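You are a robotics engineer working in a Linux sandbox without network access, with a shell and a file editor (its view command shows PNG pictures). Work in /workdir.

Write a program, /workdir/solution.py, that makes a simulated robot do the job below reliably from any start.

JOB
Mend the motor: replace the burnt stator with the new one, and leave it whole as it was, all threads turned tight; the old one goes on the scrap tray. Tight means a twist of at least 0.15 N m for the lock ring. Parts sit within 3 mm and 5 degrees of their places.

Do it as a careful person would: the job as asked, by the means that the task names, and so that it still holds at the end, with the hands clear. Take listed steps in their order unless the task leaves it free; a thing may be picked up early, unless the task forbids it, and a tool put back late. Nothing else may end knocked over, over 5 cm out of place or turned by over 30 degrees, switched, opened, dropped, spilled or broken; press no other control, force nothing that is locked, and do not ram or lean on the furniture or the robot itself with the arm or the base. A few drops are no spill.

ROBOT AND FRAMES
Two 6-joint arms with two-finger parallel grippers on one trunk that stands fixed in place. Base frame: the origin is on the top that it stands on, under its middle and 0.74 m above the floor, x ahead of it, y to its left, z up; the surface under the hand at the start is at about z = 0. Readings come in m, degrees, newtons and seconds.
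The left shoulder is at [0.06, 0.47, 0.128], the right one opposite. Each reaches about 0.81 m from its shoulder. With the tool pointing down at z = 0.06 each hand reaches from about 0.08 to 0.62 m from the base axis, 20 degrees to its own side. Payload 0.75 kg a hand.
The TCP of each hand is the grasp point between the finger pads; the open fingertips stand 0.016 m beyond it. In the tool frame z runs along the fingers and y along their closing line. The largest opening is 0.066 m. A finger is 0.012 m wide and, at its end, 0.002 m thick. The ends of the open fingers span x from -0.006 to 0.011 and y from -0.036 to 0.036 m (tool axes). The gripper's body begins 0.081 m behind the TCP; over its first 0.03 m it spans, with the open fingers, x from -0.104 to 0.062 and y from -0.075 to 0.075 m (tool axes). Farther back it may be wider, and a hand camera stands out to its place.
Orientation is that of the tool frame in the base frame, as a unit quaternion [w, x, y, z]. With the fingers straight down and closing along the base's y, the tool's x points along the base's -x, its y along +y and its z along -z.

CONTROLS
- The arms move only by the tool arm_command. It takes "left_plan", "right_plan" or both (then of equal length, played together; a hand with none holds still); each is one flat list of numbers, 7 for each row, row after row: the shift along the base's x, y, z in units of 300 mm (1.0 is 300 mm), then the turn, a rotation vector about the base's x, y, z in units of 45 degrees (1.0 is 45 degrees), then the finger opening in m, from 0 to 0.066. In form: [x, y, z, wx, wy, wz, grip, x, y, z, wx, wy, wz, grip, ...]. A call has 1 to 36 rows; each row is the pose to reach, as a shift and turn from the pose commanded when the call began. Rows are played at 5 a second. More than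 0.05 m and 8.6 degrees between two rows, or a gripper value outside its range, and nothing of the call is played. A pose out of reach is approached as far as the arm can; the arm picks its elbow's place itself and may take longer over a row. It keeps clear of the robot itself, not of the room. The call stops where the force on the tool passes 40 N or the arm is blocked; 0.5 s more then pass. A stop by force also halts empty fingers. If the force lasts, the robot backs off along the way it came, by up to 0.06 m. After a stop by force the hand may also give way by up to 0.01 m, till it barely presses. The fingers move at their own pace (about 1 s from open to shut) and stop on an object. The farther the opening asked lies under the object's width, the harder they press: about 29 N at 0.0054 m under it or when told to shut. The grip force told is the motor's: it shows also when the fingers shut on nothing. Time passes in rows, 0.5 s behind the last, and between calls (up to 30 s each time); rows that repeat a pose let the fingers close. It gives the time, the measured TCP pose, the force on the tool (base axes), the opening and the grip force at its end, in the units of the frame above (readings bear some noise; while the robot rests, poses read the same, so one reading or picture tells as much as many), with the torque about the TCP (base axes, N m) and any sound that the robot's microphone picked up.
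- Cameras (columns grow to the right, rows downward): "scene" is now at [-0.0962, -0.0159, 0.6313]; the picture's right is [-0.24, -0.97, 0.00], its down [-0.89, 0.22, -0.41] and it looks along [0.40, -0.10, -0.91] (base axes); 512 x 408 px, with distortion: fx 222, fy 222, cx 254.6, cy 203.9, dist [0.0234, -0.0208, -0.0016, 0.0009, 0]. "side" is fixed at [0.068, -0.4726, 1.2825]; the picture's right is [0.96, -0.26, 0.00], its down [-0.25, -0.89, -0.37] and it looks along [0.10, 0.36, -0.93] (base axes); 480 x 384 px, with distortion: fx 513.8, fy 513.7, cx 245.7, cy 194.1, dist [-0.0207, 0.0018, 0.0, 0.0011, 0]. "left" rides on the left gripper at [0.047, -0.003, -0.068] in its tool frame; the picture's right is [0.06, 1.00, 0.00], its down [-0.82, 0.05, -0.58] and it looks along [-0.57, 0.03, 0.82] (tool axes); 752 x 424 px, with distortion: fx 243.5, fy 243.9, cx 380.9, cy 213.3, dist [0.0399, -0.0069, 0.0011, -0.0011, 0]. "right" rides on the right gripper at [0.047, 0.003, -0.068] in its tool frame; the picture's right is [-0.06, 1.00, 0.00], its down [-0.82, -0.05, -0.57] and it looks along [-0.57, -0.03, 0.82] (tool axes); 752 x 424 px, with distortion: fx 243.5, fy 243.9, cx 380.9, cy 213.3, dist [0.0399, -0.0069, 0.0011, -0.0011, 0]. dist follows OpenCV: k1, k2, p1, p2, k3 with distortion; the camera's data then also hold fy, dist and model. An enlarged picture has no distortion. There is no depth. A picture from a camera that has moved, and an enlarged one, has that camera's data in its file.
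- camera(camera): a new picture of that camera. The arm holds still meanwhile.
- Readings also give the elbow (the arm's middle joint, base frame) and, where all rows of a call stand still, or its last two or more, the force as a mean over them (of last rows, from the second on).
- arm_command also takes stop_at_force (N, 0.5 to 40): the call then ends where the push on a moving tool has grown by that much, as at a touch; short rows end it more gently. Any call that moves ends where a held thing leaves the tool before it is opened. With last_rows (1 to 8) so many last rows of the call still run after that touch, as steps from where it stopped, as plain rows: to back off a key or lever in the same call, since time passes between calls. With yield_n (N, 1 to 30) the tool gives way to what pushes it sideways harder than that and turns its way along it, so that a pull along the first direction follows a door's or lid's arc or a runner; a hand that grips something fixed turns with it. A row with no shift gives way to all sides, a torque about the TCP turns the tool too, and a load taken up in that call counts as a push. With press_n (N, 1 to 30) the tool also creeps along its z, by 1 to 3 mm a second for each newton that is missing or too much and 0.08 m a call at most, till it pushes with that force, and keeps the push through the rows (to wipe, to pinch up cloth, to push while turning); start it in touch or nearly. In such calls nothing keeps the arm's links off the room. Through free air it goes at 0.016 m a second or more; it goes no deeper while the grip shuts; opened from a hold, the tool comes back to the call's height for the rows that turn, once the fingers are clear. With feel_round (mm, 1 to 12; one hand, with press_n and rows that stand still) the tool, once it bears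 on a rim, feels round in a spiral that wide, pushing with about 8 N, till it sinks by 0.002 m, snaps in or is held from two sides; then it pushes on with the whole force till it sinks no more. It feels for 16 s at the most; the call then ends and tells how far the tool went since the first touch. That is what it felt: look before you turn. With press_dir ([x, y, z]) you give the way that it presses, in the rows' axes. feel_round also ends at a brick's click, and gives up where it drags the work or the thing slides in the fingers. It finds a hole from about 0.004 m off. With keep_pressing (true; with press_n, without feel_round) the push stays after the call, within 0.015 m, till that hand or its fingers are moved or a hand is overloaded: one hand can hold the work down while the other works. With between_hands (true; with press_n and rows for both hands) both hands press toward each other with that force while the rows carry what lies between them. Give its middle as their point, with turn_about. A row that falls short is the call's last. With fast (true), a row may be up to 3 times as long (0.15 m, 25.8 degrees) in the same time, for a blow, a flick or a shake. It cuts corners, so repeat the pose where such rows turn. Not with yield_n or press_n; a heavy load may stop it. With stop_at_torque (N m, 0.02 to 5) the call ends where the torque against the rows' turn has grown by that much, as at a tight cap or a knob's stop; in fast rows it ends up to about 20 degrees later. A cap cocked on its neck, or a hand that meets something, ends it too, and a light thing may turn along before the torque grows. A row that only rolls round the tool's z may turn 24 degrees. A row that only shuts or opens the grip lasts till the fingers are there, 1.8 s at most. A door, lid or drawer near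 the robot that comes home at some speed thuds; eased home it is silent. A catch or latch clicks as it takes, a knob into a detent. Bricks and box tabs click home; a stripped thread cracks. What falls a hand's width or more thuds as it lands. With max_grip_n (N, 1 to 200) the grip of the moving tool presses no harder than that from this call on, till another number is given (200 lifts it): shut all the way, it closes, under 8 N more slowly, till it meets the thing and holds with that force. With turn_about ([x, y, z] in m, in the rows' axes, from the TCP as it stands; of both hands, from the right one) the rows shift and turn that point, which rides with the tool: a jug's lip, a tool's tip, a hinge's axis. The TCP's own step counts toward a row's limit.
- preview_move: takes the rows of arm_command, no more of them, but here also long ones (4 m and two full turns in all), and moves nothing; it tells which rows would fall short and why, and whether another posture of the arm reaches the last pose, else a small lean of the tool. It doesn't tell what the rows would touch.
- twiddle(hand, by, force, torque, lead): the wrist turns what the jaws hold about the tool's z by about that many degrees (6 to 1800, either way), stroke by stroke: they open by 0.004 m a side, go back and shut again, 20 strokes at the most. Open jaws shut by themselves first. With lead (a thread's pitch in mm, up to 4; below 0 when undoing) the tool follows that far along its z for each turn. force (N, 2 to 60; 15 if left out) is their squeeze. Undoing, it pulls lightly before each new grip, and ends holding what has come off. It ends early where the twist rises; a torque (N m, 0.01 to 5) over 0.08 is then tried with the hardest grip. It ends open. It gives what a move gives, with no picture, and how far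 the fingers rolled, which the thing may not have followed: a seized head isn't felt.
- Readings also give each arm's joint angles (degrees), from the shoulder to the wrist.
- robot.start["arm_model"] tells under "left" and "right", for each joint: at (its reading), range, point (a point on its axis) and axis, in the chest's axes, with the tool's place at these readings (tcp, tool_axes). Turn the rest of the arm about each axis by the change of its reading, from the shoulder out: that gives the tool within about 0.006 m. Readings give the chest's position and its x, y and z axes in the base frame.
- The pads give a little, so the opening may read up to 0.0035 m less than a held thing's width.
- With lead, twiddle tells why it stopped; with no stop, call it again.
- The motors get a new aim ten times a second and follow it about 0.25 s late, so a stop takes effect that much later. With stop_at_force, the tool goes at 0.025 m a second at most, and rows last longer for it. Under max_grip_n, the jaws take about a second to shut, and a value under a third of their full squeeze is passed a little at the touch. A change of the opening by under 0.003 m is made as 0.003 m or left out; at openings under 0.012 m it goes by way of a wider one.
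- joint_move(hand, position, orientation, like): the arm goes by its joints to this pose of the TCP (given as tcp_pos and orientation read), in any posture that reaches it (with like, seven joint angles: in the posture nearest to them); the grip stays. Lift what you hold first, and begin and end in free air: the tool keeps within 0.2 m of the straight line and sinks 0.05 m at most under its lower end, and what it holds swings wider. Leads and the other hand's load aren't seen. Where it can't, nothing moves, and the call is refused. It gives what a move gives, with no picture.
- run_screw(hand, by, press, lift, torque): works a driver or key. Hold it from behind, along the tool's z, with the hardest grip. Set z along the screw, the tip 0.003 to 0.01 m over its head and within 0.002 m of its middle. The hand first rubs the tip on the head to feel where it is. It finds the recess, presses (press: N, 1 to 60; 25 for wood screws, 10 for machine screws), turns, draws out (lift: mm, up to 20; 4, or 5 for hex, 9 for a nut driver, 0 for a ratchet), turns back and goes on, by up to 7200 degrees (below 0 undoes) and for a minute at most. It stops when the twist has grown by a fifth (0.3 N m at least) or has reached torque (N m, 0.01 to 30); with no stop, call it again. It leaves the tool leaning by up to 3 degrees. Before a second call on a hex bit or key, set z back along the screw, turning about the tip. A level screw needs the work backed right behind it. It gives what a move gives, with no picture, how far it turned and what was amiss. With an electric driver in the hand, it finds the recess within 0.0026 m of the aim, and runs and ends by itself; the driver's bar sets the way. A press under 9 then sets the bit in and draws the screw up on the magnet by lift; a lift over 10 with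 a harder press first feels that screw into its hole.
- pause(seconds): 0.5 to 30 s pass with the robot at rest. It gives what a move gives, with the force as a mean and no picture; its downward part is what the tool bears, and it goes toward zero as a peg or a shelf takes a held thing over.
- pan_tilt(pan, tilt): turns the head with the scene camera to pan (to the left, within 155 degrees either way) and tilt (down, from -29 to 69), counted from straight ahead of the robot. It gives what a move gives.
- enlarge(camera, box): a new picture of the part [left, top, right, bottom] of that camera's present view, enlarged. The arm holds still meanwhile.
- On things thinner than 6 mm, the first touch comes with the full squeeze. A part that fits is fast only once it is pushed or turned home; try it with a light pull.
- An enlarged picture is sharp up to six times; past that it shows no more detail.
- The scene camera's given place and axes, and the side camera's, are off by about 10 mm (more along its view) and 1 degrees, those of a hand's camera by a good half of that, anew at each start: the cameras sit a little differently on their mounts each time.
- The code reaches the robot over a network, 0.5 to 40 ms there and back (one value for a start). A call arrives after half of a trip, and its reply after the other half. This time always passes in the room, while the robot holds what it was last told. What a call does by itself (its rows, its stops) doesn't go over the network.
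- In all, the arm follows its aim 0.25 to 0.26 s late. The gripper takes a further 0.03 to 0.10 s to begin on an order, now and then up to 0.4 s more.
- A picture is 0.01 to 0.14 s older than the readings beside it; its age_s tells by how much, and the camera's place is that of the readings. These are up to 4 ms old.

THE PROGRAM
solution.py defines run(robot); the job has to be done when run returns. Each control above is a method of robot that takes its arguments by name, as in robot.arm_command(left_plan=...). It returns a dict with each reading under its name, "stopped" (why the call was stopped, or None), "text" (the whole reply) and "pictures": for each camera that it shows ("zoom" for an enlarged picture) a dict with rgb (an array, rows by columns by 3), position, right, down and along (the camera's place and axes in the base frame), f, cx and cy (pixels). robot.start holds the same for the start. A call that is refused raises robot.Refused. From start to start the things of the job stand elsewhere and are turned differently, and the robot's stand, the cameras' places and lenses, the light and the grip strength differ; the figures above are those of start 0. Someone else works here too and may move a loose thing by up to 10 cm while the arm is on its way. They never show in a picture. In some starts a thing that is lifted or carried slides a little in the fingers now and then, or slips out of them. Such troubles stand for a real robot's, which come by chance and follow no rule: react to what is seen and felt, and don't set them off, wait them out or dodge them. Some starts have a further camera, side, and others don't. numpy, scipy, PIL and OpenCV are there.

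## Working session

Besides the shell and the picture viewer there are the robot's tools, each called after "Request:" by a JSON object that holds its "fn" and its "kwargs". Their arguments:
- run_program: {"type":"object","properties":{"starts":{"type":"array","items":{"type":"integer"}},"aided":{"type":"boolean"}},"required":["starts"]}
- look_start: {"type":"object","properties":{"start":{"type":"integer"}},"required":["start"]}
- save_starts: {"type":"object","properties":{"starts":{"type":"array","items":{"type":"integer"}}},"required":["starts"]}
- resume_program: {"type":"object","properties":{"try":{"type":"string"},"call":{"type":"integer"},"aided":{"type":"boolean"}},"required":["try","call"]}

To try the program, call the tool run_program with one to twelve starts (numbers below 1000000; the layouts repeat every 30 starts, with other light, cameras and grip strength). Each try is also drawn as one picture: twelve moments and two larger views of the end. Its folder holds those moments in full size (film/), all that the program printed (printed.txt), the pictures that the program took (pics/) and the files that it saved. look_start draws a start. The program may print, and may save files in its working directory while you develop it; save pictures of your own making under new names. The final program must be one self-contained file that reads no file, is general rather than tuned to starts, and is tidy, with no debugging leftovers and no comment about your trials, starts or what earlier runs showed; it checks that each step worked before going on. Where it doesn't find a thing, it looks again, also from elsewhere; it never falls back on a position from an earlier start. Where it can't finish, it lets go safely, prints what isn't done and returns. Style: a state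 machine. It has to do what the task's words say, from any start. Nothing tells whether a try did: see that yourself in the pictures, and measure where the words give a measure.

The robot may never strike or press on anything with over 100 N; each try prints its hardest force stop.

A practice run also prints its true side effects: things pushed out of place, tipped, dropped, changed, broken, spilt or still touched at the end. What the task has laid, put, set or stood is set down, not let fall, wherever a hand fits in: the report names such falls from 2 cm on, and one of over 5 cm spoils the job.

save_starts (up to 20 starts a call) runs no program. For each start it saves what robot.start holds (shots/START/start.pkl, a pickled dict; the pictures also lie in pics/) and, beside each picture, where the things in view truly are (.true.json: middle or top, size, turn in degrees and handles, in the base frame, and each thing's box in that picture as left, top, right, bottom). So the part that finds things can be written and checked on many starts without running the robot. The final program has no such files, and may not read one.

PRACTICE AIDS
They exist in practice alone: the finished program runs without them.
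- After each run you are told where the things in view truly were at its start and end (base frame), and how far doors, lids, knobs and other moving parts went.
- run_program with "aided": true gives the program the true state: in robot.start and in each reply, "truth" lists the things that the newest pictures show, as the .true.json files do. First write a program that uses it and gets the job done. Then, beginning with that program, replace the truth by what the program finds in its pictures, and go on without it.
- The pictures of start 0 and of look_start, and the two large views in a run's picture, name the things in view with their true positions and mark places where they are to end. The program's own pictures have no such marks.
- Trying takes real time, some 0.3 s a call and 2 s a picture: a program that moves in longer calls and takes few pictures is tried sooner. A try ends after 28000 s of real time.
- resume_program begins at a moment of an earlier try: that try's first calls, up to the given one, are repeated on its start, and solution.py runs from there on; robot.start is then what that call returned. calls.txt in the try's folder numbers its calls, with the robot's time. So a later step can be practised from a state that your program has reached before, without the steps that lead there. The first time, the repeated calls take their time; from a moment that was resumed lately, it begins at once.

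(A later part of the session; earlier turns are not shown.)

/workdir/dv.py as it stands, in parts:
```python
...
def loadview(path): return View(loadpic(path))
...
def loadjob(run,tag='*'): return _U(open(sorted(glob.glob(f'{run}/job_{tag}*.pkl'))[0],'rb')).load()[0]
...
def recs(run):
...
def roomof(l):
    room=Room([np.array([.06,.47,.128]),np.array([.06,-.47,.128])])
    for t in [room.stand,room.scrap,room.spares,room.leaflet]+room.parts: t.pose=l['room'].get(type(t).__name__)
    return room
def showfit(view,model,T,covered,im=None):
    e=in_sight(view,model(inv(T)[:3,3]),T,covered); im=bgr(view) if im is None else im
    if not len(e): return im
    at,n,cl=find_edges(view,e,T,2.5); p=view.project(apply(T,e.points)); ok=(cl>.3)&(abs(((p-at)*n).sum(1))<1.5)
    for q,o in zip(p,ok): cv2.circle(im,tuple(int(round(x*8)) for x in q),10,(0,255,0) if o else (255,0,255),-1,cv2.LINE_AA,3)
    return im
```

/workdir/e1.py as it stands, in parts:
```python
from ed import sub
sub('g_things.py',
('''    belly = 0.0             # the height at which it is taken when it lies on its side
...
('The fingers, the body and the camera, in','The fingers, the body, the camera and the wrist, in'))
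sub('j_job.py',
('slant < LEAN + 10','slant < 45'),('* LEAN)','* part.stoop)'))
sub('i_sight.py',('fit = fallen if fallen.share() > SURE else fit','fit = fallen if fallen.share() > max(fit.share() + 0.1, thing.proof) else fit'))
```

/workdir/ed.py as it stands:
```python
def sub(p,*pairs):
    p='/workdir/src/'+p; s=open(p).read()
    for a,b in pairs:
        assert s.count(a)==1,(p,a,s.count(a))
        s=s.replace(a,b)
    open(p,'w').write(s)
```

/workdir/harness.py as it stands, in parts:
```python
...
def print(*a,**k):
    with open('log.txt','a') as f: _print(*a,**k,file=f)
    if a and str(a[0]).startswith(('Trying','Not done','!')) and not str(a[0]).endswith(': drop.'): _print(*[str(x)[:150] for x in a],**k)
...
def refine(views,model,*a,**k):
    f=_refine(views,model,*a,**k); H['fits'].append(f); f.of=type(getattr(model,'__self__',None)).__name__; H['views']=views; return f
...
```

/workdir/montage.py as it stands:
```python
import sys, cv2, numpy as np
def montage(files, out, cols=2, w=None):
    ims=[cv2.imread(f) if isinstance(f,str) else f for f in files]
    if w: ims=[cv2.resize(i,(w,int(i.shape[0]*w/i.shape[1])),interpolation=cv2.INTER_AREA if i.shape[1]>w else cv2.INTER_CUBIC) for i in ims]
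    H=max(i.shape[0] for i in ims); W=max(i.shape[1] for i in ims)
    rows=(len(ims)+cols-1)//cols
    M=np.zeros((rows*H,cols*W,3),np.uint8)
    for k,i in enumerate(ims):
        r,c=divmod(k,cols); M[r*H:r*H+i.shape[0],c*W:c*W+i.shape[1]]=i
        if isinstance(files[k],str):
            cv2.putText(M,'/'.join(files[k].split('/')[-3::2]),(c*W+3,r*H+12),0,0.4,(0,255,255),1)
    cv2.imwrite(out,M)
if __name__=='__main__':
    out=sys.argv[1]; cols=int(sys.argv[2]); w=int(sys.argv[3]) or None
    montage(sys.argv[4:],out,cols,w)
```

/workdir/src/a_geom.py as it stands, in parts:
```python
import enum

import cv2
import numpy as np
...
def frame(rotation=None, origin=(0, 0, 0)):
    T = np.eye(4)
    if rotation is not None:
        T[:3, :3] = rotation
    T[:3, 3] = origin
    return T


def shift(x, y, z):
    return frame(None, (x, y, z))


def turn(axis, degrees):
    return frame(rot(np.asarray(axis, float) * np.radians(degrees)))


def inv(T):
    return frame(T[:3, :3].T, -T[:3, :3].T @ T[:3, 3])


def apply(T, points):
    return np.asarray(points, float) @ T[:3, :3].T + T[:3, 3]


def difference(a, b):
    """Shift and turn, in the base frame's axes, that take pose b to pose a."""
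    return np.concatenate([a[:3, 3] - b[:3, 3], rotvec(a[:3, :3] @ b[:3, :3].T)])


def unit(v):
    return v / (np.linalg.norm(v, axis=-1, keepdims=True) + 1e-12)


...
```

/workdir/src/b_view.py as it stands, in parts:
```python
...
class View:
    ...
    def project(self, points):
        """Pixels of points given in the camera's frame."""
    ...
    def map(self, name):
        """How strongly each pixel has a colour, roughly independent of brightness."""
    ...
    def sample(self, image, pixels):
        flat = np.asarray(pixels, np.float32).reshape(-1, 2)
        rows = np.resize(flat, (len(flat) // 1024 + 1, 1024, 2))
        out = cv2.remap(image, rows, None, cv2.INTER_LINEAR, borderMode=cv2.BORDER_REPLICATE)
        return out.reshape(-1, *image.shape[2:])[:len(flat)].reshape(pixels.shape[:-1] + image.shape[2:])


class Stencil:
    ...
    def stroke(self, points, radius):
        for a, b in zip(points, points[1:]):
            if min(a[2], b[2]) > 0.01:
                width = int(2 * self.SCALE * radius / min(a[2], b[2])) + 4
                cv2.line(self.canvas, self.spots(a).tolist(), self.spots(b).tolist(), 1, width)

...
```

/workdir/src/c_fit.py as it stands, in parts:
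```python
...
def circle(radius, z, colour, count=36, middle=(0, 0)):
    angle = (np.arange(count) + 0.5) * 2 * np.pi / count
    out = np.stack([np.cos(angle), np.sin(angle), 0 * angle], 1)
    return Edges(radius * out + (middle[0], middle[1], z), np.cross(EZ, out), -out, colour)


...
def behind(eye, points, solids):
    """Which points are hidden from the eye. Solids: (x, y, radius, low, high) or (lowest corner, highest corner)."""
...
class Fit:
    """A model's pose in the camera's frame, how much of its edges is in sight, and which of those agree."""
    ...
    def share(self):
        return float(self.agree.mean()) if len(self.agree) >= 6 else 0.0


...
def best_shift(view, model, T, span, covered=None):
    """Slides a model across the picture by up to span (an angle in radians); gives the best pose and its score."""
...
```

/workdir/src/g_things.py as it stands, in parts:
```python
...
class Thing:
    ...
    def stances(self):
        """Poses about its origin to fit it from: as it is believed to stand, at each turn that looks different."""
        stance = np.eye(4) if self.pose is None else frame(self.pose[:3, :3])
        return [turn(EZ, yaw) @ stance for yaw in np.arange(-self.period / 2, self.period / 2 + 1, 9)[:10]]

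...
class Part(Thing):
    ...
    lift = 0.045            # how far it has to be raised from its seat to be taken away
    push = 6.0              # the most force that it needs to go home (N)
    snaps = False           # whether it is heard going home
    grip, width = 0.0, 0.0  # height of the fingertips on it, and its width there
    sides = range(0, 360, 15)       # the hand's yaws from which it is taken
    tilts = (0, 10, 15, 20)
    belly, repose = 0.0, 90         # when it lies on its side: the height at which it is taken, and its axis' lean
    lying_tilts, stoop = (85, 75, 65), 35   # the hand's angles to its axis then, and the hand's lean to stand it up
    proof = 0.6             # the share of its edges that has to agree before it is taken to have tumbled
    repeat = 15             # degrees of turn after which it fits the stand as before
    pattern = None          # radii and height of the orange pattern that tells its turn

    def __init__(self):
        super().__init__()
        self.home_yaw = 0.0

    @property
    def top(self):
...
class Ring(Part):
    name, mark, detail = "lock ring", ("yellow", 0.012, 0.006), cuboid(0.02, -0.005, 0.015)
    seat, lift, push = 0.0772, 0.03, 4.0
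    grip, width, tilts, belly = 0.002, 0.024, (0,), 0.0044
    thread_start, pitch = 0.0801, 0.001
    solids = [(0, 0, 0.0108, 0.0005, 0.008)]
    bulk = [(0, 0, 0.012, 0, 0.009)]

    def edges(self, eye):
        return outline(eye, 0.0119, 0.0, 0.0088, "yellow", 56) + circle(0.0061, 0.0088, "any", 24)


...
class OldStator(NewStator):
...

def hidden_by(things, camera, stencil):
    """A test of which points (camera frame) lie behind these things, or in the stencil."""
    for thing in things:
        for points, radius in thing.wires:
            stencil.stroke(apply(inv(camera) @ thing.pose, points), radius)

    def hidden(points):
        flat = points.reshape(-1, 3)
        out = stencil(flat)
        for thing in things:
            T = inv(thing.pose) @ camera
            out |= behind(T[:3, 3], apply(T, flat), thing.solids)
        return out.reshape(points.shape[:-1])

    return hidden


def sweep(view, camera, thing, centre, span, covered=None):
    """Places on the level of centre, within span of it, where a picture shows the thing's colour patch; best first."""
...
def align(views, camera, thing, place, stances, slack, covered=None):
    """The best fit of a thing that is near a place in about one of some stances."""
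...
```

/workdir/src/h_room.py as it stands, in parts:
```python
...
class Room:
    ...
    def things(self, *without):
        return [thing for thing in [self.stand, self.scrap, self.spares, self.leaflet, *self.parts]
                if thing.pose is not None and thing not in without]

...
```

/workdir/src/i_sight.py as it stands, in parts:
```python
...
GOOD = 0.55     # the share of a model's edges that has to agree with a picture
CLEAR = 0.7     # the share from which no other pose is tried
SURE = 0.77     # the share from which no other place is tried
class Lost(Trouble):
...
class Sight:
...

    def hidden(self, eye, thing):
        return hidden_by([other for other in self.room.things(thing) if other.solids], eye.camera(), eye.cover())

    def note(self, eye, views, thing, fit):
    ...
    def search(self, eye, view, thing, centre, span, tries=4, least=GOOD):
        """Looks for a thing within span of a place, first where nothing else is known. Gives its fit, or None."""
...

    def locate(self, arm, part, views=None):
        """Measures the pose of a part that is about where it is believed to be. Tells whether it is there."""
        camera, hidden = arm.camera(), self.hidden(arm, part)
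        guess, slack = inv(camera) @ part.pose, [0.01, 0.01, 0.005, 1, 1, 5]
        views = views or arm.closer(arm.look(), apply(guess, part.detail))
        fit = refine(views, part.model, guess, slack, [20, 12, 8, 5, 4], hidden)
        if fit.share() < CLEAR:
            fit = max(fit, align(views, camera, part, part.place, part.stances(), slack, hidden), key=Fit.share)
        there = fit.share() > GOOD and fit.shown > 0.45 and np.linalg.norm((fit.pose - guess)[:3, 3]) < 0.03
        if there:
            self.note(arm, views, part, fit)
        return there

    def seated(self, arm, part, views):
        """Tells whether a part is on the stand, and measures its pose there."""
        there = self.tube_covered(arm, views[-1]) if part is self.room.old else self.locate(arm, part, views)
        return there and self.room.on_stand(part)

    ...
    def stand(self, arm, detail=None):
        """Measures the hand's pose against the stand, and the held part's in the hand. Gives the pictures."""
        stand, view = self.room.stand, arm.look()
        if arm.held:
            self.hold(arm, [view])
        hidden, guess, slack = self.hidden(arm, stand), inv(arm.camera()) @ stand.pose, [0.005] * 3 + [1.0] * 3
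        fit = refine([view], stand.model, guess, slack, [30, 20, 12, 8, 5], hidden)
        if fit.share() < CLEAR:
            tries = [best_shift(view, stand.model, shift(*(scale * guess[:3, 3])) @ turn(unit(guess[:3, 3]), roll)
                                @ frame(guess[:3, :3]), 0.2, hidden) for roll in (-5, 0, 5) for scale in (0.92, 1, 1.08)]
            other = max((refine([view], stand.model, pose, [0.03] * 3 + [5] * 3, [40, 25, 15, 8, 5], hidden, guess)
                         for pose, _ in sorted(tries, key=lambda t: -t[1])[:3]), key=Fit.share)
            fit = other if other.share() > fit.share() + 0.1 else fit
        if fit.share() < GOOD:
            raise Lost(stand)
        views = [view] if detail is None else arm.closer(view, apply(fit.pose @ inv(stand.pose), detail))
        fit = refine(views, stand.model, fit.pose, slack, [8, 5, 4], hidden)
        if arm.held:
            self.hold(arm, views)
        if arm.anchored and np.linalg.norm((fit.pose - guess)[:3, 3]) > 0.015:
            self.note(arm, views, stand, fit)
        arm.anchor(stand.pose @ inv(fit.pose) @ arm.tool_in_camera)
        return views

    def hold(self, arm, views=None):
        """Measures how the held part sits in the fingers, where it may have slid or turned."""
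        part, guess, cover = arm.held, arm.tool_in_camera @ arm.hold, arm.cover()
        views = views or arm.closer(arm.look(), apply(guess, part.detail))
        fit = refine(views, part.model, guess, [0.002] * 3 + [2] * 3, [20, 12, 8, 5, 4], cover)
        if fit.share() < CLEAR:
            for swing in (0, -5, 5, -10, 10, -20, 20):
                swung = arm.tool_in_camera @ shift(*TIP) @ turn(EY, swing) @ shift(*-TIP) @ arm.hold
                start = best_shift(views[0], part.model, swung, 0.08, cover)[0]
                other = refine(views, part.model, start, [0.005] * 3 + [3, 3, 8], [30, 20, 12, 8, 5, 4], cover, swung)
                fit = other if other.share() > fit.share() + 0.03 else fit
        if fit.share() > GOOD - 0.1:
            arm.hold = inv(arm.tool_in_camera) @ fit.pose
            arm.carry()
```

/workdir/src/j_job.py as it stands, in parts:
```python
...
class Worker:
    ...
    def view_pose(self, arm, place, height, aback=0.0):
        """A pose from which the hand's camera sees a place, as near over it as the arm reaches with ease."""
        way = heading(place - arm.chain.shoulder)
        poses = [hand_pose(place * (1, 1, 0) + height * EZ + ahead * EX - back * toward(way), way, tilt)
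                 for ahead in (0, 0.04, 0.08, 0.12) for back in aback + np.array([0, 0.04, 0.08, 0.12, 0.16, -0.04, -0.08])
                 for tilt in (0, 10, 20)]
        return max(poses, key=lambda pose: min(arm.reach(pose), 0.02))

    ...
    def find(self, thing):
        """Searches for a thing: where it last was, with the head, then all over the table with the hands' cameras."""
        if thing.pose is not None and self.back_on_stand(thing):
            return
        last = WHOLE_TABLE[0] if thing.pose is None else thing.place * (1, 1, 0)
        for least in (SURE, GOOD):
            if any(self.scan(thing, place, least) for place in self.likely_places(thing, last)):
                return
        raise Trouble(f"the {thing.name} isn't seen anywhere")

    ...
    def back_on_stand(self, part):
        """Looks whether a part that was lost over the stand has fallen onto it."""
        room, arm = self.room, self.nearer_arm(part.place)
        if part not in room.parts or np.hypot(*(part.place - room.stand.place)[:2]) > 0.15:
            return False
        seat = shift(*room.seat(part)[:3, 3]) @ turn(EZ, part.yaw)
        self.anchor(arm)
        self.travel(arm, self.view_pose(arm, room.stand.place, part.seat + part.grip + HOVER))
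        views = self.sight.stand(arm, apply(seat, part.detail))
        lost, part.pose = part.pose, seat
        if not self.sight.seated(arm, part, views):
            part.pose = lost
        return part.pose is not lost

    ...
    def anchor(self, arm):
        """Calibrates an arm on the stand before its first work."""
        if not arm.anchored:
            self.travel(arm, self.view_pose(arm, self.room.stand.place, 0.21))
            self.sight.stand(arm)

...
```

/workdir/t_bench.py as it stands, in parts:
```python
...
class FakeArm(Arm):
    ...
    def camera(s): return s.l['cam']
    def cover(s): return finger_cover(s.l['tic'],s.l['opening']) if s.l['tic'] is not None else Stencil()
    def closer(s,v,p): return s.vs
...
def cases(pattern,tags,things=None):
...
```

```bash
cd /workdir && grep -n -A22 "RING_ON call" runs/046_start49/log.txt | cut -c1-220 | head -60; cat > t_x.py <<'E'
from t_bench import *
ims=[]
for run,l,vs,room,th in cases('runs/046_start49',['search'],['Ring']):
    print(l['call'],l['files'],th.place)
    if l['call'] in range(275,290):
        arm=FakeArm(l,vs); S=Sight(room); hid=S.hidden(arm,th)
        pl=sweep(vs[0],l['cam'],th,th.place,(.13,.13),hid); print(pl[:3])
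        fit=align(vs,l['cam'],th,pl[0],th.stances(),[.02,.02,.01,1.5,1.5,10],hid); print(fit.share(),fit.shown,(l['cam']@fit.pose)[:3,3])
        ims+= [showfit(v,th.model,fit.pose,hid) for v in vs]
montage(ims[:4],'v/a.png',2,752)
E
python3 t_x.py
```

```text
93:== RING_ON call 272 t=370.8 real 591s cpu 33s
94-  [276] fly: miss [ -0.1   2.5 -14.6] l tip=[370.1 467.4 264.6] roll=1 lean=[ 0.  -0.8] F=[3.7 0.7 0.5] w=0.0448
95-  [278] fly: miss [-0.  -0.1 -0.6] r tip=[ 288.1 -218.1   52.3] roll=-49 lean=[ 0.2 -0.2] F=[-0.6  0.3  1.3] w=0.0661
96-  [281] search: right False 0.47/180 shown 0.58 lock ring [ 288.1 -218.2   -0.2] yaw -91.6 moved [0. 0. 0.]
97-Trying to put the lock ring on: the lock ring isn't seen where it was expected.
98-== RECOVER call 281 t=390.9 real 620s cpu 38s
99-  [287] fly: miss [0.2 0.2 1.4] r tip=[236.3 -86.1 127.8] roll=0 lean=[1.5 0.6] F=[-4.  -7.4 -2. ] w=0.0661
100-  [289] stand: 0.91/2 corr [-0.3  0.1 -0.1] [ 0.   0.  -0.1] thrust stand [236.5 -85.8  -0. ] yaw 16.3
101-  [289] locate: True 0.62/7 shown 1.00 lock ring [236.5 -85.8  81.9] yaw -91.6 moved [0.  0.  4.7]
102:== RING_ON call 289 t=402.9 real 634s cpu 38s
103-  [292] fly: miss [-3.4 -0.2  2.1] r tip=[239.8 -85.6 131.8] roll=-7 lean=[-0.3  0.2] F=[3.3 7.8 1. ] w=0.0661
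104-  [293] stand: 0.92/2 corr [0.1 0.  0.1] [ 0.2 -0.1  0. ] thrust stand [236.5 -85.8  -0. ] yaw 16.3
105-  [297] stand: 0.91/2 corr [-0.  -0.2 -0.2] [-0.1  0.1 -0.1] thrust stand [236.5 -85.8  -0. ] yaw 16.3
106-  [297] locate: True 0.65/7 shown 1.00 lock ring [236.5 -85.8  82.3] yaw -91.4 moved [0.  0.  0.4]
107-Trying to put the lock ring on: the lock ring isn't between the fingers, which shut to 12 mm.
108-== RECOVER call 305 t=419.0 real 656s cpu 39s
109-  [311] fly: miss [-0.2 -0.3 -3.2] r tip=[236.7 -85.5 132.4] roll=0 lean=[ 0.2 -0.4] F=[3.2 7.8 1.1] w=0.0658
110-  [313] stand: 0.91/2 corr [ 0.  -0.  -0.1] [0.  0.  0.1] thrust stand [236.5 -85.8  -0. ] yaw 16.3
111-  [313] locate: True 0.61/7 shown 1.00 lock ring [236.5 -85.8  82.7] yaw -91.4 moved [0.  0.  5.5]
112:== RING_ON call 313 t=426.5 real 666s cpu 39s
113-  [316] fly: miss [ 0.4  0.7 -0.4] r tip=[236.1 -86.5 135.1] roll=-6 lean=[-0.1 -0. ] F=[-1.3 -7.  -1.9] w=0.0658
114-  [317] stand: 0.93/2 corr [-0.2  0.1  0.5] [ 0.2 -0.1 -0.1] thrust stand [236.5 -85.8  -0. ] yaw 16.3
115-  [321] stand: 0.91/2 corr [ 0.3  0.1 -0.4] [-0.1  0.   0. ] thrust stand [236.5 -85.8  -0. ] yaw 16.3
116-  [321] locate: True 0.62/7 shown 1.00 lock ring [236.5 -85.8  82.2] yaw -91.3 moved [ 0.   0.  -0.5]
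117-Trying to put the lock ring on: the lock ring isn't between the fingers, which shut to 12 mm.
118-== RECOVER call 327 t=440.3 real 684s cpu 40s
119-  [333] fly: miss [-0.4 -1.3 -2. ] r tip=[236.8 -84.5 131.2] roll=-0 lean=[ 0.1 -0.3] F=[3.1 8.  0.3] w=0.0658
120-  [335] stand: 0.91/2 corr [-0.1 -0.3  0. ] [-0.  0.  0.] thrust stand [236.5 -85.8  -0. ] yaw 16.3
121-  [335] locate: True 0.65/7 shown 1.00 lock ring [233.8 -89.8  85.7] yaw -91.5 moved [-2.7 -4.   8.5]
122-  [337] fly: miss [-2.1 -1.7 -2.2] r tip=[ 221.8 -120.5  202.2] roll=-0 lean=[ 0.  -0.6] F=[3.2 7.5 3. ] w=0.0658
123-  [339] search: right True 0.98/6 shown 1.00 lock ring [ 367.5 -225.3   -0.2] yaw -93.8 moved [ 131.  -139.5  -82.4]
124:== RING_ON call 339 t=450.6 real 701s cpu 42s
125-  [342] fly: miss [-0.2 -0.3  1.6] r tip=[ 367.7 -225.    53.1] roll=-54 lean=[  0.1 -27.8] F=[0.5 1.2 2.4] w=0.0658
126-  [344] search: right True 0.98/6 shown 1.00 lock ring [ 365.2 -228.3    0.7] yaw -93.9 moved [-2.3 -2.9  0.9]
127-  [348] locate: True 0.98/1 shown 1.00 lock ring [ 365.2 -227.6    0.8] yaw -93.9 moved [0.  0.6 0.1]
128-  [351] grip: tilt 28 hold [0.1 1.  1.6] r tip=[ 364.5 -228.5    4.3] roll=-54 lean=[  0.3 -27.9] F=[-0.8  1.4  2.5] w=0.0227 part=[ 365.2 -227.6    0.8] lean 0.0 yaw -93.9
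129-  [354] fly: miss [-4.5 -3.4 -0.2] r tip=[ 332.8 -226.7   33.6] roll=41 lean=[  0.4 -28. ] F=[1.5 0.3 2.1] w=0.0227 part=[ 332.  -225.8   30.2] lean 0.2 yaw -18.1
130-  [356] hold: 0.96 [ 0.3 -1.   0.1] [ 0.8 -0.2 -0.4] r tip=[ 332.8 -226.7   33.6] roll=41 lean=[  0.4 -28. ] F=[1.5 0.3 2.1] w=0.0227 part=[ 333.  -226.3   30. ] lean 0.8 yaw -18.1
131-  [365] feel: True 10.7:3 9.6:4 6.9:3 4.5:2 2.3:2 1.1:3 1.0:5 0.8:10
132-  [368] release: r tip=[ 328.  -229.6    5.1] roll=41 lean=[  1.2 -28.2] F=[-0.3  0.1 -4.1] w=0.0227 part=[ 328.2 -229.2    1.5] lean 0.5 yaw -18.0
133-  [370] locate: True 0.97/1 shown 1.00 lock ring [ 328.3 -229.5    0.9] yaw -18.0 moved [ 0.1 -0.3 -0.6]
134-  [375] fly: miss [-1.3  0.7 -1.3] r tip=[ 329.5 -230.2   54.2] roll=-135 lean=[0.  0.3] F=[ 5.2  5.2 -1.8] w=0.0655
135-  [377] search: right True 0.91/6 shown 1.00 lock ring [ 327.3 -230.6    0.2] yaw -17.9 moved [-1.  -1.2 -0.7]
136-  [381] locate: True 0.96/1 shown 1.00 lock ring [ 327.6 -230.8   -0.1] yaw -17.9 moved [ 0.4 -0.1 -0.3]
137-  [385] grip: tilt 0 hold [-0.  -0.2 -0.2] r tip=[ 327.8 -230.8    1.7] roll=-134 lean=[ 0.  -0.2] F=[-3.1 -3.1  0.2] w=0.022 part=[ 327.6 -230.8   -0.1] lean 0.0 yaw -17.9
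138-  [388] fly: miss [-1.2 -0.5  1.8] r tip=[237.5 -85.2 107.2] roll=-4 lean=[ 0.1 -0.4] F=[3.9 7.9 0.8] w=0.022 part=[237.6 -85.3 105.4] lean 0.2 yaw 136.3
139-  [390] hold: 0.90 [ 0.2  0.1 -0.5] [-0.1  0.2  0. ] r tip=[237.5 -85.2 107.2] roll=-4 lean=[ 0.1 -0.4] F=[3.9 7.9 0.8] w=0.022 part=[237.2 -85.6 106.2] lean 1.0 yaw 136.3
140-  [390] stand: 0.90/4 corr [-0.1  0.2  0.1] [-0. -0. -0.] thrust stand [236.5 -85.8  -0. ] yaw 16.3
141-  [394] hold: 0.88 [ 0.1  0.  -0.3] [ 0.3 -0.1 -0. ] r tip=[235.6 -86.  101.8] roll=-4 lean=[ 0.4 -1.5] F=[0.9 1.7 2.3] w=0.022 part=[235.4 -86.3 100.5] lean 0.3 yaw 136.2
142-  [394] stand: 0.94/4 corr [ 0.2  0.  -0. ] [0. 0. 0.] thrust stand [236.5 -85.8  -0. ] yaw 16.3
143-  [399] hold: 0.92 [ 0.2  0.1 -0.4] [-0.2 -0.   0. ] r tip=[236.4 -84.8  93.7] roll=-4 lean=[ 0.8 -1.2] F=[ 1.1  3.2 -1.7] w=0.022 part=[236.2 -85.2  92.6] lean 0.1 yaw 136.3
144-  [399] stand: 0.94/4 corr [ 0.1  0.  -0. ] [-0.1  0.1 -0.1] thrust stand [236.5 -85.8  -0. ] yaw 16.3
145-  [409] enter: True (2.2,1.0,5.3)2 (-0.6,-0.2,5.1)1 (0.9,1.0,3.8)2 (0.3,0.7,3.1)1 (0.4,-0.0,1.1)2 (-0.1,-1.0,-1.4)3 (0.1,-0.9,-1.5)3 (-0.6,0.1,-1.7)4 (0.3,0.1,-3.3)4 (0.3,0.2,-4.7)3
146-  [412] feel: True 80.1:6 80.1:7 80.0:12
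281 ['runs/046_start49/pics/318_right.png', 'runs/046_start49/pics/320_zoom.png'] [ 0.2881 -0.2182 -0.0002]
[[ 0.3221 -0.2242 -0.0002]
 [ 0.2341 -0.2482 -0.0002]
 [ 0.2541 -0.3042 -0.0002]]
0.5 1.0 [ 0.3211 -0.2226 -0.0008]
339 ['runs/046_start49/pics/380_right.png', 'runs/046_start49/pics/381_zoom.png'] [ 0.2365 -0.0858  0.0822]
344 ['runs/046_start49/pics/385_right.png', 'runs/046_start49/pics/386_zoom.png'] [ 0.3675 -0.2253 -0.0002]
377 ['runs/046_start49/pics/420_right.png', 'runs/046_start49/pics/421_zoom.png'] [ 0.3283 -0.2295  0.0009]
```

View /workdir/v/a.png

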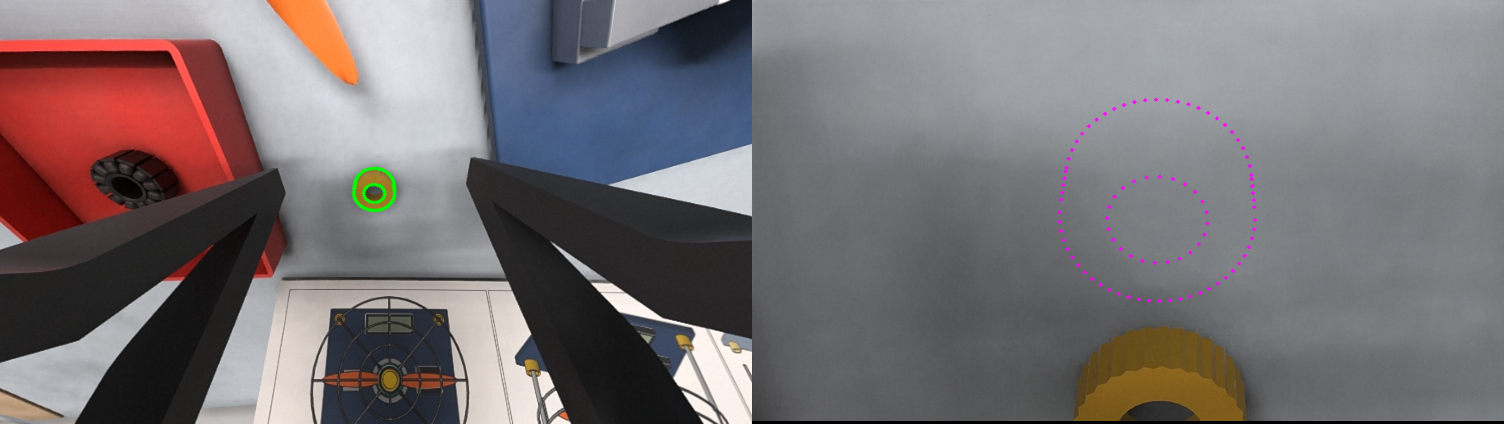

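```bash
cd /workdir && python3 montage.py v/b.png 2 752 runs/046_start49/pics/318_right.png runs/046_start49/pics/319_zoom.png runs/046_start49/pics/320_zoom.png runs/046_start49/pics/380_right.png; sed -n '/^27[5-9] \|^28[0-2] /p' runs/046_start49/calls.txt | cut -c1-150
```

```text
275 379.9 s arm_command
276 385.6 s arm_command
277 390.0 s arm_command
278 390.9 s arm_command
279 390.9 s camera
280 391.1 s enlarge
281 392.7 s enlarge
282 395.7 s pause
```

View /workdir/v/b.png

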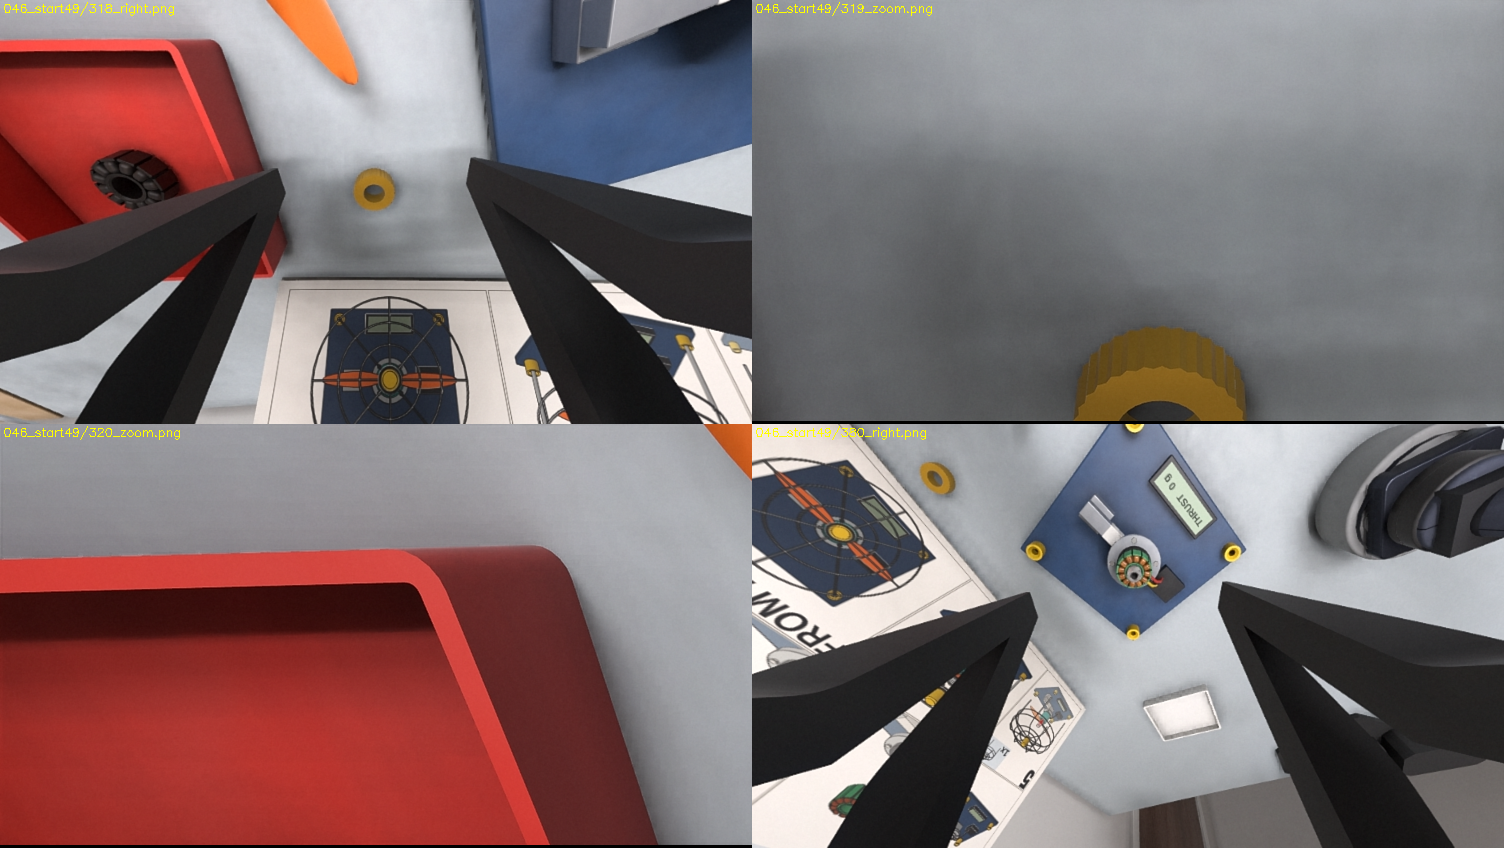

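```bash
cd /workdir && grep -h "locate: .*lock ring" runs/04[3-6]_*/log.txt | awk '{gsub(/[\[\]]/," "); split($4,a,"/"); if ($11>60) print $3, a[1]}' | sort | uniq -c | awk '{printf "%s:%s×%s  ", $2,$3,$1}'; echo; cat > t_x.py <<'E'
from t_bench import *
out=[]
for run,l,vs,room,th in cases('runs/046_*',['locate'],['Ring']):
    if l['pre'][2,3]<0.06: continue
    v=vs[-1]; T=inv(l['cam'])@shift(*l['pose'][:3,3])
    face=circle(0.009,0.0088,'',24).points
    y=v.sample(v.map('yellow'),v.project(apply(T,face)))
    out.append((round(float(np.median(y)),2),round(float(np.percentile(y,20)),2),run[-2:],l['call']))
out.sort(); print(len(out)); print(out[:16]); print(out[-3:])
E
python3 t_x.py
```

```text
False:0.31×1  False:0.32×1  False:0.33×1  False:0.43×1  True:0.61×2  True:0.62×2  True:0.65×2  True:0.68×1  True:0.71×2  True:0.82×1  True:0.83×4  True:0.84×3  True:0.85×4  True:0.86×12  True:0.87×7  True:0.88×13  True:0.89×20  True:0.90×14  True:0.91×17  True:0.92×29  True:0.93×15  True:0.94×18  True:0.95×13  True:0.96×14  True:0.97×10  True:0.98×6  True:0.99×12  True:1.00×5  
130
[(-0.08, -0.38, '49', 297), (-0.05, -0.39, '49', 321), (0.03, -0.15, '49', 289), (0.04, -0.15, '49', 313), (0.5, 0.07, '35', 333), (0.56, 0.53, '49', 335), (0.79, 0.77, '38', 326), (0.81, 0.79, '38', 119), (0.81, 0.8, '38', 135), (0.81, 0.8, '38', 154), (0.82, 0.77, '38', 384), (0.82, 0.79, '49', 553), (0.82, 0.8, '49', 471), (0.82, 0.81, '38', 104), (0.82, 0.81, '38', 339), (0.83, 0.19, '42', 514)]
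[(0.94, 0.93, '34', 514), (0.96, 0.91, '35', 320), (0.98, 0.93, '35', 490)]
```

```bash
cd /workdir && python3 - <<'E'
import re,glob,collections,numpy as np
d=collections.defaultdict(list)
for f in glob.glob('runs/04[4-6]_*/log.txt'):
    first={}
    for l in open(f):
        m=re.search(r'(locate|search): (\w+ )?(True|False) ([\d.]+)/\d+ shown ([\d.]+) ([a-z ]+) \[\s*(\S+)\s+(\S+)\s+([-\d.]+)\s*\]',l)
        if m and m[3]=='True': d[m[1],'head' if m[2]=='scene ' else 'hand',m[6],'high' if float(m[9])>8 and m[6]!='burnt stator' or float(m[9])>40 else 'low'].append(float(m[4]))
        m=re.search(r'stand: ([\d.]+)/(\d+) corr \[\s*(\S+)\s+(\S+)\s+([-\d.]+)',l)
        if m and np.linalg.norm([float(m[k]) for k in (3,4,5)])>6: d['anchor',].append(float(m[1]))
for k,v in sorted(d.items()): print(k,len(v),np.percentile(v,[0,5,25,50]).round(2))
E
grep -n -m12 "stand:\|Trying\|search" runs/046_start41/log.txt | cut -c1-200
```

```text
('anchor',) 45 [0.6  0.64 0.72 0.8 ]
('locate', 'hand', 'burnt stator', 'low') 21 [0.57 0.75 0.91 0.93]
('locate', 'hand', 'lock ring', 'high') 189 [0.61 0.82 0.88 0.91]
('locate', 'hand', 'lock ring', 'low') 38 [0.89 0.94 0.96 0.98]
('locate', 'hand', 'new stator', 'high') 22 [0.61 0.65 0.73 0.77]
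('locate', 'hand', 'new stator', 'low') 20 [0.76 0.8  0.84 0.86]
('locate', 'hand', 'rotor', 'high') 41 [0.87 0.89 0.91 0.94]
('locate', 'hand', 'rotor', 'low') 38 [0.7  0.81 0.86 0.89]
('locate', 'hand', 'wire guard', 'high') 48 [0.74 0.78 0.86 0.88]
('locate', 'hand', 'wire guard', 'low') 40 [0.71 0.75 0.8  0.84]
('search', 'hand', 'burnt stator', 'low') 5 [0.32 0.43 0.85 0.89]
('search', 'hand', 'lock ring', 'low') 25 [0.3  0.68 0.91 0.96]
('search', 'hand', 'new stator', 'high') 4 [0.16 0.17 0.21 0.32]
('search', 'hand', 'new stator', 'low') 23 [0.11 0.8  0.83 0.87]
('search', 'hand', 'rotor', 'high') 1 [0.8 0.8 0.8 0.8]
('search', 'hand', 'rotor', 'low') 23 [0.19 0.39 0.82 0.88]
('search', 'hand', 'scrap tray', 'low') 19 [0.89 0.9  0.92 0.97]
('search', 'hand', 'thrust stand', 'low') 1 [0.8 0.8 0.8 0.8]
('search', 'hand', 'wire guard', 'high') 5 [0.44 0.52 0.86 0.88]
('search', 'hand', 'wire guard', 'low') 24 [0.17 0.26 0.81 0.85]
('search', 'head', 'new stator', 'low') 23 [0.   0.   0.06 0.35]
('search', 'head', 'scrap tray', 'low') 20 [0.88 0.89 0.96 0.99]
('search', 'head', 'thrust stand', 'low') 23 [0.09 0.1  0.11 0.12]
8:  [16] search: scene True 0.10/132 shown 1.00 thrust stand [264.3   7.6  -0. ] yaw 39.9 
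9:  [17] search: scene True 0.99/33 shown 1.00 scrap tray [ 263.1 -258.    -0. ] yaw 38.5 
10:  [18] search: scene True 0.78/6 shown 1.00 new stator [332.5 265.9   3. ] yaw -14.3 
13:Trying to take the guard off: the thrust stand isn't seen where it was expected.
16:  [27] search: left False 0.59/33 shown 0.46 thrust stand [264.3   7.6  -0. ] yaw 39.9 moved [0. 0. 0.]
18:  [35] search: scene True 0.98/132 shown 0.36 thrust stand [264.4   7.6  -0. ] yaw 39.8 moved [ 0.1 -0.   0. ]
20:  [38] search: left False 0.62/33 shown 0.47 thrust stand [264.4   7.6  -0. ] yaw 39.8 moved [0. 0. 0.]
22:  [46] search: scene True 0.94/132 shown 0.34 thrust stand [260.7  -0.5   0. ] yaw 39.8 moved [-3.7 -8.1  0. ]
24:  [49] search: right False 0.42/33 shown 0.53 thrust stand [260.7  -0.5   0. ] yaw 39.8 moved [0. 0. 0.]
26:  [57] search: scene True 0.89/132 shown 0.43 thrust stand [270.3  14.2  -0. ] yaw 39.8 moved [ 9.6 14.7 -0. ]
28:  [60] search: left False 0.66/33 shown 0.51 thrust stand [270.3  14.2  -0. ] yaw 39.8 moved [0. 0. 0.]
31:  [67] search: right False 0.24/66 shown 0.57 thrust stand [270.3  14.2  -0. ] yaw 39.8 moved [0. 0. 0.]
```

```bash
cd /workdir && cp -r src old/v6 && cat > t_e.py <<'E'
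from ed import sub
sub('g_things.py',
('''def hidden_by(things, camera, stencil):
    """A test of which points (camera frame) lie behind these things, or in the stencil."""
    for thing in things:
        for points, radius in thing.wires:
            stencil.stroke(apply(inv(camera) @ thing.pose, points), radius)
''','''def hidden_by(poses, stencil):
    """A test of which points lie in the stencil, or behind some things at their poses; all in a camera's frame."""
    for thing, T in poses.items():
        for points, radius in thing.wires:
            stencil.stroke(apply(T, points), radius)
'''),
('''        for thing in things:
            T = inv(thing.pose) @ camera
            out |= behind(T[:3, 3], apply(T, flat), thing.solids)
''','''        for thing, T in poses.items():
            out |= behind(inv(T)[:3, 3], apply(inv(T), flat), thing.solids)
'''),
('''    proof = 0.6             # the share of its edges that has to agree before it is taken to have tumbled
''','''    proof = 0.6             # the share of its edges that has to agree with a pose that it may have fallen into
'''),
('''    grip, width, tilts, belly = 0.002, 0.024, (0,), 0.0044
''','''    grip, width, tilts, belly, proof = 0.002, 0.024, (0,), 0.0044, 0.74
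'''))
sub('i_sight.py',
('''    def hidden(self, eye, thing):
        return hidden_by([other for other in self.room.things(thing) if other.solids], eye.camera(), eye.cover())
''','''    def hidden(self, eye, thing, pose=None):
        """What hides a thing from an eye. With the pose in which it sees the stand, all that is on that goes along."""
        room = self.room
        poses = {other: inv(eye.camera()) @ other.pose for other in room.things(thing) if other.solids}
        if pose is not None:
            poses |= {part: pose @ inv(room.stand.pose) @ part.pose for part in filter(room.on_stand, room.parts)}
        return hidden_by(poses, eye.cover())
'''),
('def locate(self, arm, part, views=None):','def locate(self, arm, part, views=None, least=GOOD):'),
('there = fit.share() > GOOD and fit.shown > 0.45 and','there = fit.share() > least and fit.shown > 0.45 and'),
('def seated(self, arm, part, views):','def seated(self, arm, part, views, least=GOOD):'),
('else self.locate(arm, part, views)\n','else self.locate(arm, part, views, least)\n'),
('''        hidden, guess, slack = self.hidden(arm, stand), inv(arm.camera()) @ stand.pose, [0.005] * 3 + [1.0] * 3
        fit = refine([view], stand.model, guess, slack, [30, 20, 12, 8, 5], hidden)
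        if fit.share() < CLEAR:
            tries = [best_shift(view, stand.model, shift(*(scale * guess[:3, 3])) @ turn(unit(guess[:3, 3]), roll)
                                @ frame(guess[:3, :3]), 0.2, hidden) for roll in (-5, 0, 5) for scale in (0.92, 1, 1.08)]
            other = max((refine([view], stand.model, pose, [0.03] * 3 + [5] * 3, [40, 25, 15, 8, 5], hidden, guess)
                         for pose, _ in sorted(tries, key=lambda t: -t[1])[:3]), key=Fit.share)
            fit = other if other.share() > fit.share() + 0.1 else fit
        if fit.share() < GOOD:
            raise Lost(stand)
        views = [view] if detail is None else arm.closer(view, apply(fit.pose @ inv(stand.pose), detail))
        fit = refine(views, stand.model, fit.pose, slack, [8, 5, 4], hidden)
''','''        guess, slack = inv(arm.camera()) @ stand.pose, [0.005] * 3 + [1.0] * 3
        fit = refine([view], stand.model, guess, slack, [30, 20, 12, 8, 5], self.hidden(arm, stand))
        if fit.share() < CLEAR or not arm.anchored:
            other = self.stand_near(arm, view, guess)
            fit = other if other.share() > fit.share() + 0.1 * arm.anchored else fit
        if fit.share() < GOOD:
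            raise Lost(stand)
        views = [view] if detail is None else arm.closer(view, apply(fit.pose @ inv(stand.pose), detail))
        fit = refine(views, stand.model, fit.pose, slack, [8, 5, 4], self.hidden(arm, stand, fit.pose))
'''),
('''    def hold(self, arm, views=None):''','''    def stand_near(self, arm, view, guess):
        """The best fit of the stand within some centimetres and degrees of a guess."""
        stand, place, tries, fits = self.room.stand, guess[:3, 3], [], []
        for roll, scale in itertools.product((-5, 0, 5), (0.92, 1, 1.08)):
            pose = shift(*scale * place) @ turn(unit(place), roll) @ frame(guess[:3, :3])
            tries.append(best_shift(view, stand.model, pose, 0.2, self.hidden(arm, stand, pose)))
        for pose, _ in sorted(tries, key=lambda t: -t[1])[:3]:
            for reaches in ([40, 25], [25, 15], [15, 8, 5]):
                fit = refine([view], stand.model, pose, [0.03] * 3 + [5] * 3, reaches, self.hidden(arm, stand, pose), guess)
                pose = fit.pose
            fits.append(fit)
        return max(fits, key=Fit.share)

    def hold(self, arm, views=None):'''))
sub('a_geom.py',('import enum\n','import enum\nimport itertools\n'))
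sub('j_job.py',
('''        for least in (SURE, GOOD):
''','''        for least in (SURE, GOOD) if thing in self.room.parts else (GOOD,):
'''),
('if not self.sight.seated(arm, part, views):','if not self.sight.seated(arm, part, views, part.proof):'),
('self.view_pose(arm, self.room.stand.place, 0.21))','self.view_pose(arm, self.room.stand.place, 0.21, 0.04))'))
E
python3 t_e.py && cat > t_x.py <<'E'
from t_bench import *
ims=[]
for run in sorted(glob.glob('runs/046_*')):
    job=loadjob(run,'*GUARD_OFF'); 
    seen=set()
    for l in recs(run):
        if l['tag']!='stand' or l['hand'] in seen: continue
        seen.add(l['hand'])
        v=loadview(l['files'][0]); room=roomof(l); l2=dict(l); l2['cam']=l['pre']@inv(l['tic'])
        arm=FakeArm(l2,[v]); S=Sight(room); g=inv(l2['cam'])@room.stand.pose; t0=time.time()
        f0=refine([v],room.stand.model,g,[.005]*3+[1.]*3,[30,20,12,8,5],S.hidden(arm,room.stand))
        f=S.stand_near(arm,v,g); old=inv(l['cam'])@room.stand.pose
        print(run[-2:],l['hand'],l['call'],f'{f0.share():.2f} -> {f.share():.2f} shown {f.shown:.2f}', (difference(f.pose,old)[:3]*1000).round(1),np.degrees(difference(f.pose,old)[3:]).round(1),f'{time.time()-t0:.1f}s')
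        if f.share()<.75: ims.append(showfit(v,room.stand.model,f.pose,S.hidden(arm,room.stand,f.pose)))
if ims: montage(ims[:4],'v/a.png',2,752)
E
python3 t_x.py
```

```text
30 right 20 0.46 -> 0.95 shown 0.32 [ 0.1 -0.1  0.1] [ 0. -0. -0.] 0.4s
30 left 56 0.16 -> 0.91 shown 0.50 [ 0.  -0.   0.1] [ 0.  -0.1 -0. ] 0.4s
32 left 20 0.19 -> 0.81 shown 0.47 [-0.1 -0.1  0.2] [0.4 0.3 0.1] 0.4s
32 right 190 0.04 -> 0.91 shown 0.77 [ 0.  0. -0.] [ 0. -0. -0.] 0.5s
34 left 23 0.19 -> 0.86 shown 0.38 [ 0.1 -0.  -0.1] [-0.1 -0.2 -0. ] 0.3s
34 right 60 0.84 -> 0.91 shown 0.56 [-0.   0.  -0.1] [0. 0. 0.] 0.4s
35 right 23 0.19 -> 0.80 shown 0.54 [ 0.1  0.1 -0.1] [ 0.2 -0.1 -0. ] 0.4s
35 left 218 0.88 -> 0.88 shown 0.56 [-0. -0.  0.] [-0. -0. -0.] 0.4s
37 left 18 0.27 -> 0.87 shown 0.46 [ 0.1 -0.3  0.1] [ 0.  -0.5 -0.3] 0.4s
37 right 173 0.15 -> 0.91 shown 0.78 [-0.  0. -0.] [0.  0.1 0. ] 0.4s
38 right 23 0.17 -> 0.95 shown 0.33 [-0.1  0.2  0.1] [-0.7  0.2  0.1] 0.3s
38 left 221 0.22 -> 0.89 shown 0.70 [-0.  0. -0.] [0. 0. 0.] 0.4s
41 right 74 0.74 -> 0.97 shown 0.23 [ 1.4  0.6 -1. ] [ 0.4 -2.3 -1.6] 0.3s
41 left 110 0.80 -> 0.90 shown 0.38 [-0.6  0.1 -0.1] [0.1 1.3 0.7] 0.4s
42 left 21 0.11 -> 0.81 shown 0.47 [-0.2  0.2 -0.1] [-0.1  0.3  0.2] 0.4s
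42 right 206 0.93 -> 0.93 shown 0.55 [-0.  0. -0.] [ 0. -0. -0.] 0.4s
43 right 20 0.14 -> 0.93 shown 0.48 [ 0.2  0.3 -0.4] [ 0.6 -0.2 -0.1] 0.4s
43 left 216 0.89 -> 0.89 shown 0.79 [-0. -0.  0.] [-0. -0.  0.] 0.5s
46 left 23 0.17 -> 0.89 shown 0.45 [ 0.1 -0.1  0. ] [-0.  -0.2 -0. ] 0.3s
46 right 64 0.15 -> 0.95 shown 0.43 [ 0.6  0.5 -0.8] [ 0.3 -1.1 -0.5] 0.4s
47 right 23 0.80 -> 0.93 shown 0.39 [ 0.1 -0.2 -0.1] [0.4 0.  0. ] 0.4s
47 left 222 0.24 -> 0.92 shown 0.61 [ 0.  0. -0.] [-0. -0.  0.] 0.4s
49 right 20 0.18 -> 0.93 shown 0.45 [ 0.   0.1 -0.1] [0.1 0.2 0.1] 0.4s
49 left 221 0.12 -> 0.94 shown 0.59 [ 0. -0.  0.] [-0. -0.  0.] 0.4s
```

```bash
cd /workdir && ls runs/046_start41/job_* | head -30 | tr '\n' ' '; cat > t_x.py <<'E'
from t_bench import *
run='runs/046_start41'
job=loadjob(run,'2?_RECOVER'); arm=job.left; room=job.room
fs=sorted(glob.glob(run+'/pics/*left.png')); print(fs[:6])
for f in fs[:6]:
    v=loadview(f)
    if np.linalg.norm(v.pose[:3,3]-arm.camera()[:3,3])<.03: break
print(f)
g=inv(arm.camera())@room.stand.pose; S=job.sight
fit=S.stand_near(arm,v,g); print(fit.share(),fit.shown,difference(arm.camera()@fit.pose,room.stand.pose))
cv2.imwrite('v/a.png',showfit(v,room.stand.model,fit.pose,S.hidden(arm,room.stand,fit.pose)))
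E
python3 t_x.py
```

```text
runs/046_start41/job_106_ROTOR_OFF.pkl runs/046_start41/job_145_RING_OFF.pkl runs/046_start41/job_18_GUARD_OFF.pkl runs/046_start41/job_20_RECOVER.pkl runs/046_start41/job_234_SCRAP_STATOR.pkl runs/046_start41/job_270_FIT_STATOR.pkl runs/046_start41/job_323_RING_ON.pkl runs/046_start41/job_366_TIGHTEN.pkl runs/046_start41/job_576_ROTOR_ON.pkl runs/046_start41/job_639_GUARD_ON.pkl runs/046_start41/job_695_WITHDRAW.pkl runs/046_start41/job_697_END.pkl runs/046_start41/job_72_GUARD_OFF.pkl ['runs/046_start41/pics/000_left.png', 'runs/046_start41/pics/004_left.png', 'runs/046_start41/pics/025_left.png', 'runs/046_start41/pics/033_left.png', 'runs/046_start41/pics/047_left.png', 'runs/046_start41/pics/073_left.png']
runs/046_start41/pics/025_left.png
0.7037037037037037 0.391304347826087 [ 0.0301 -0.0118  0.0006  0.0055 -0.0334  0.0248]
```

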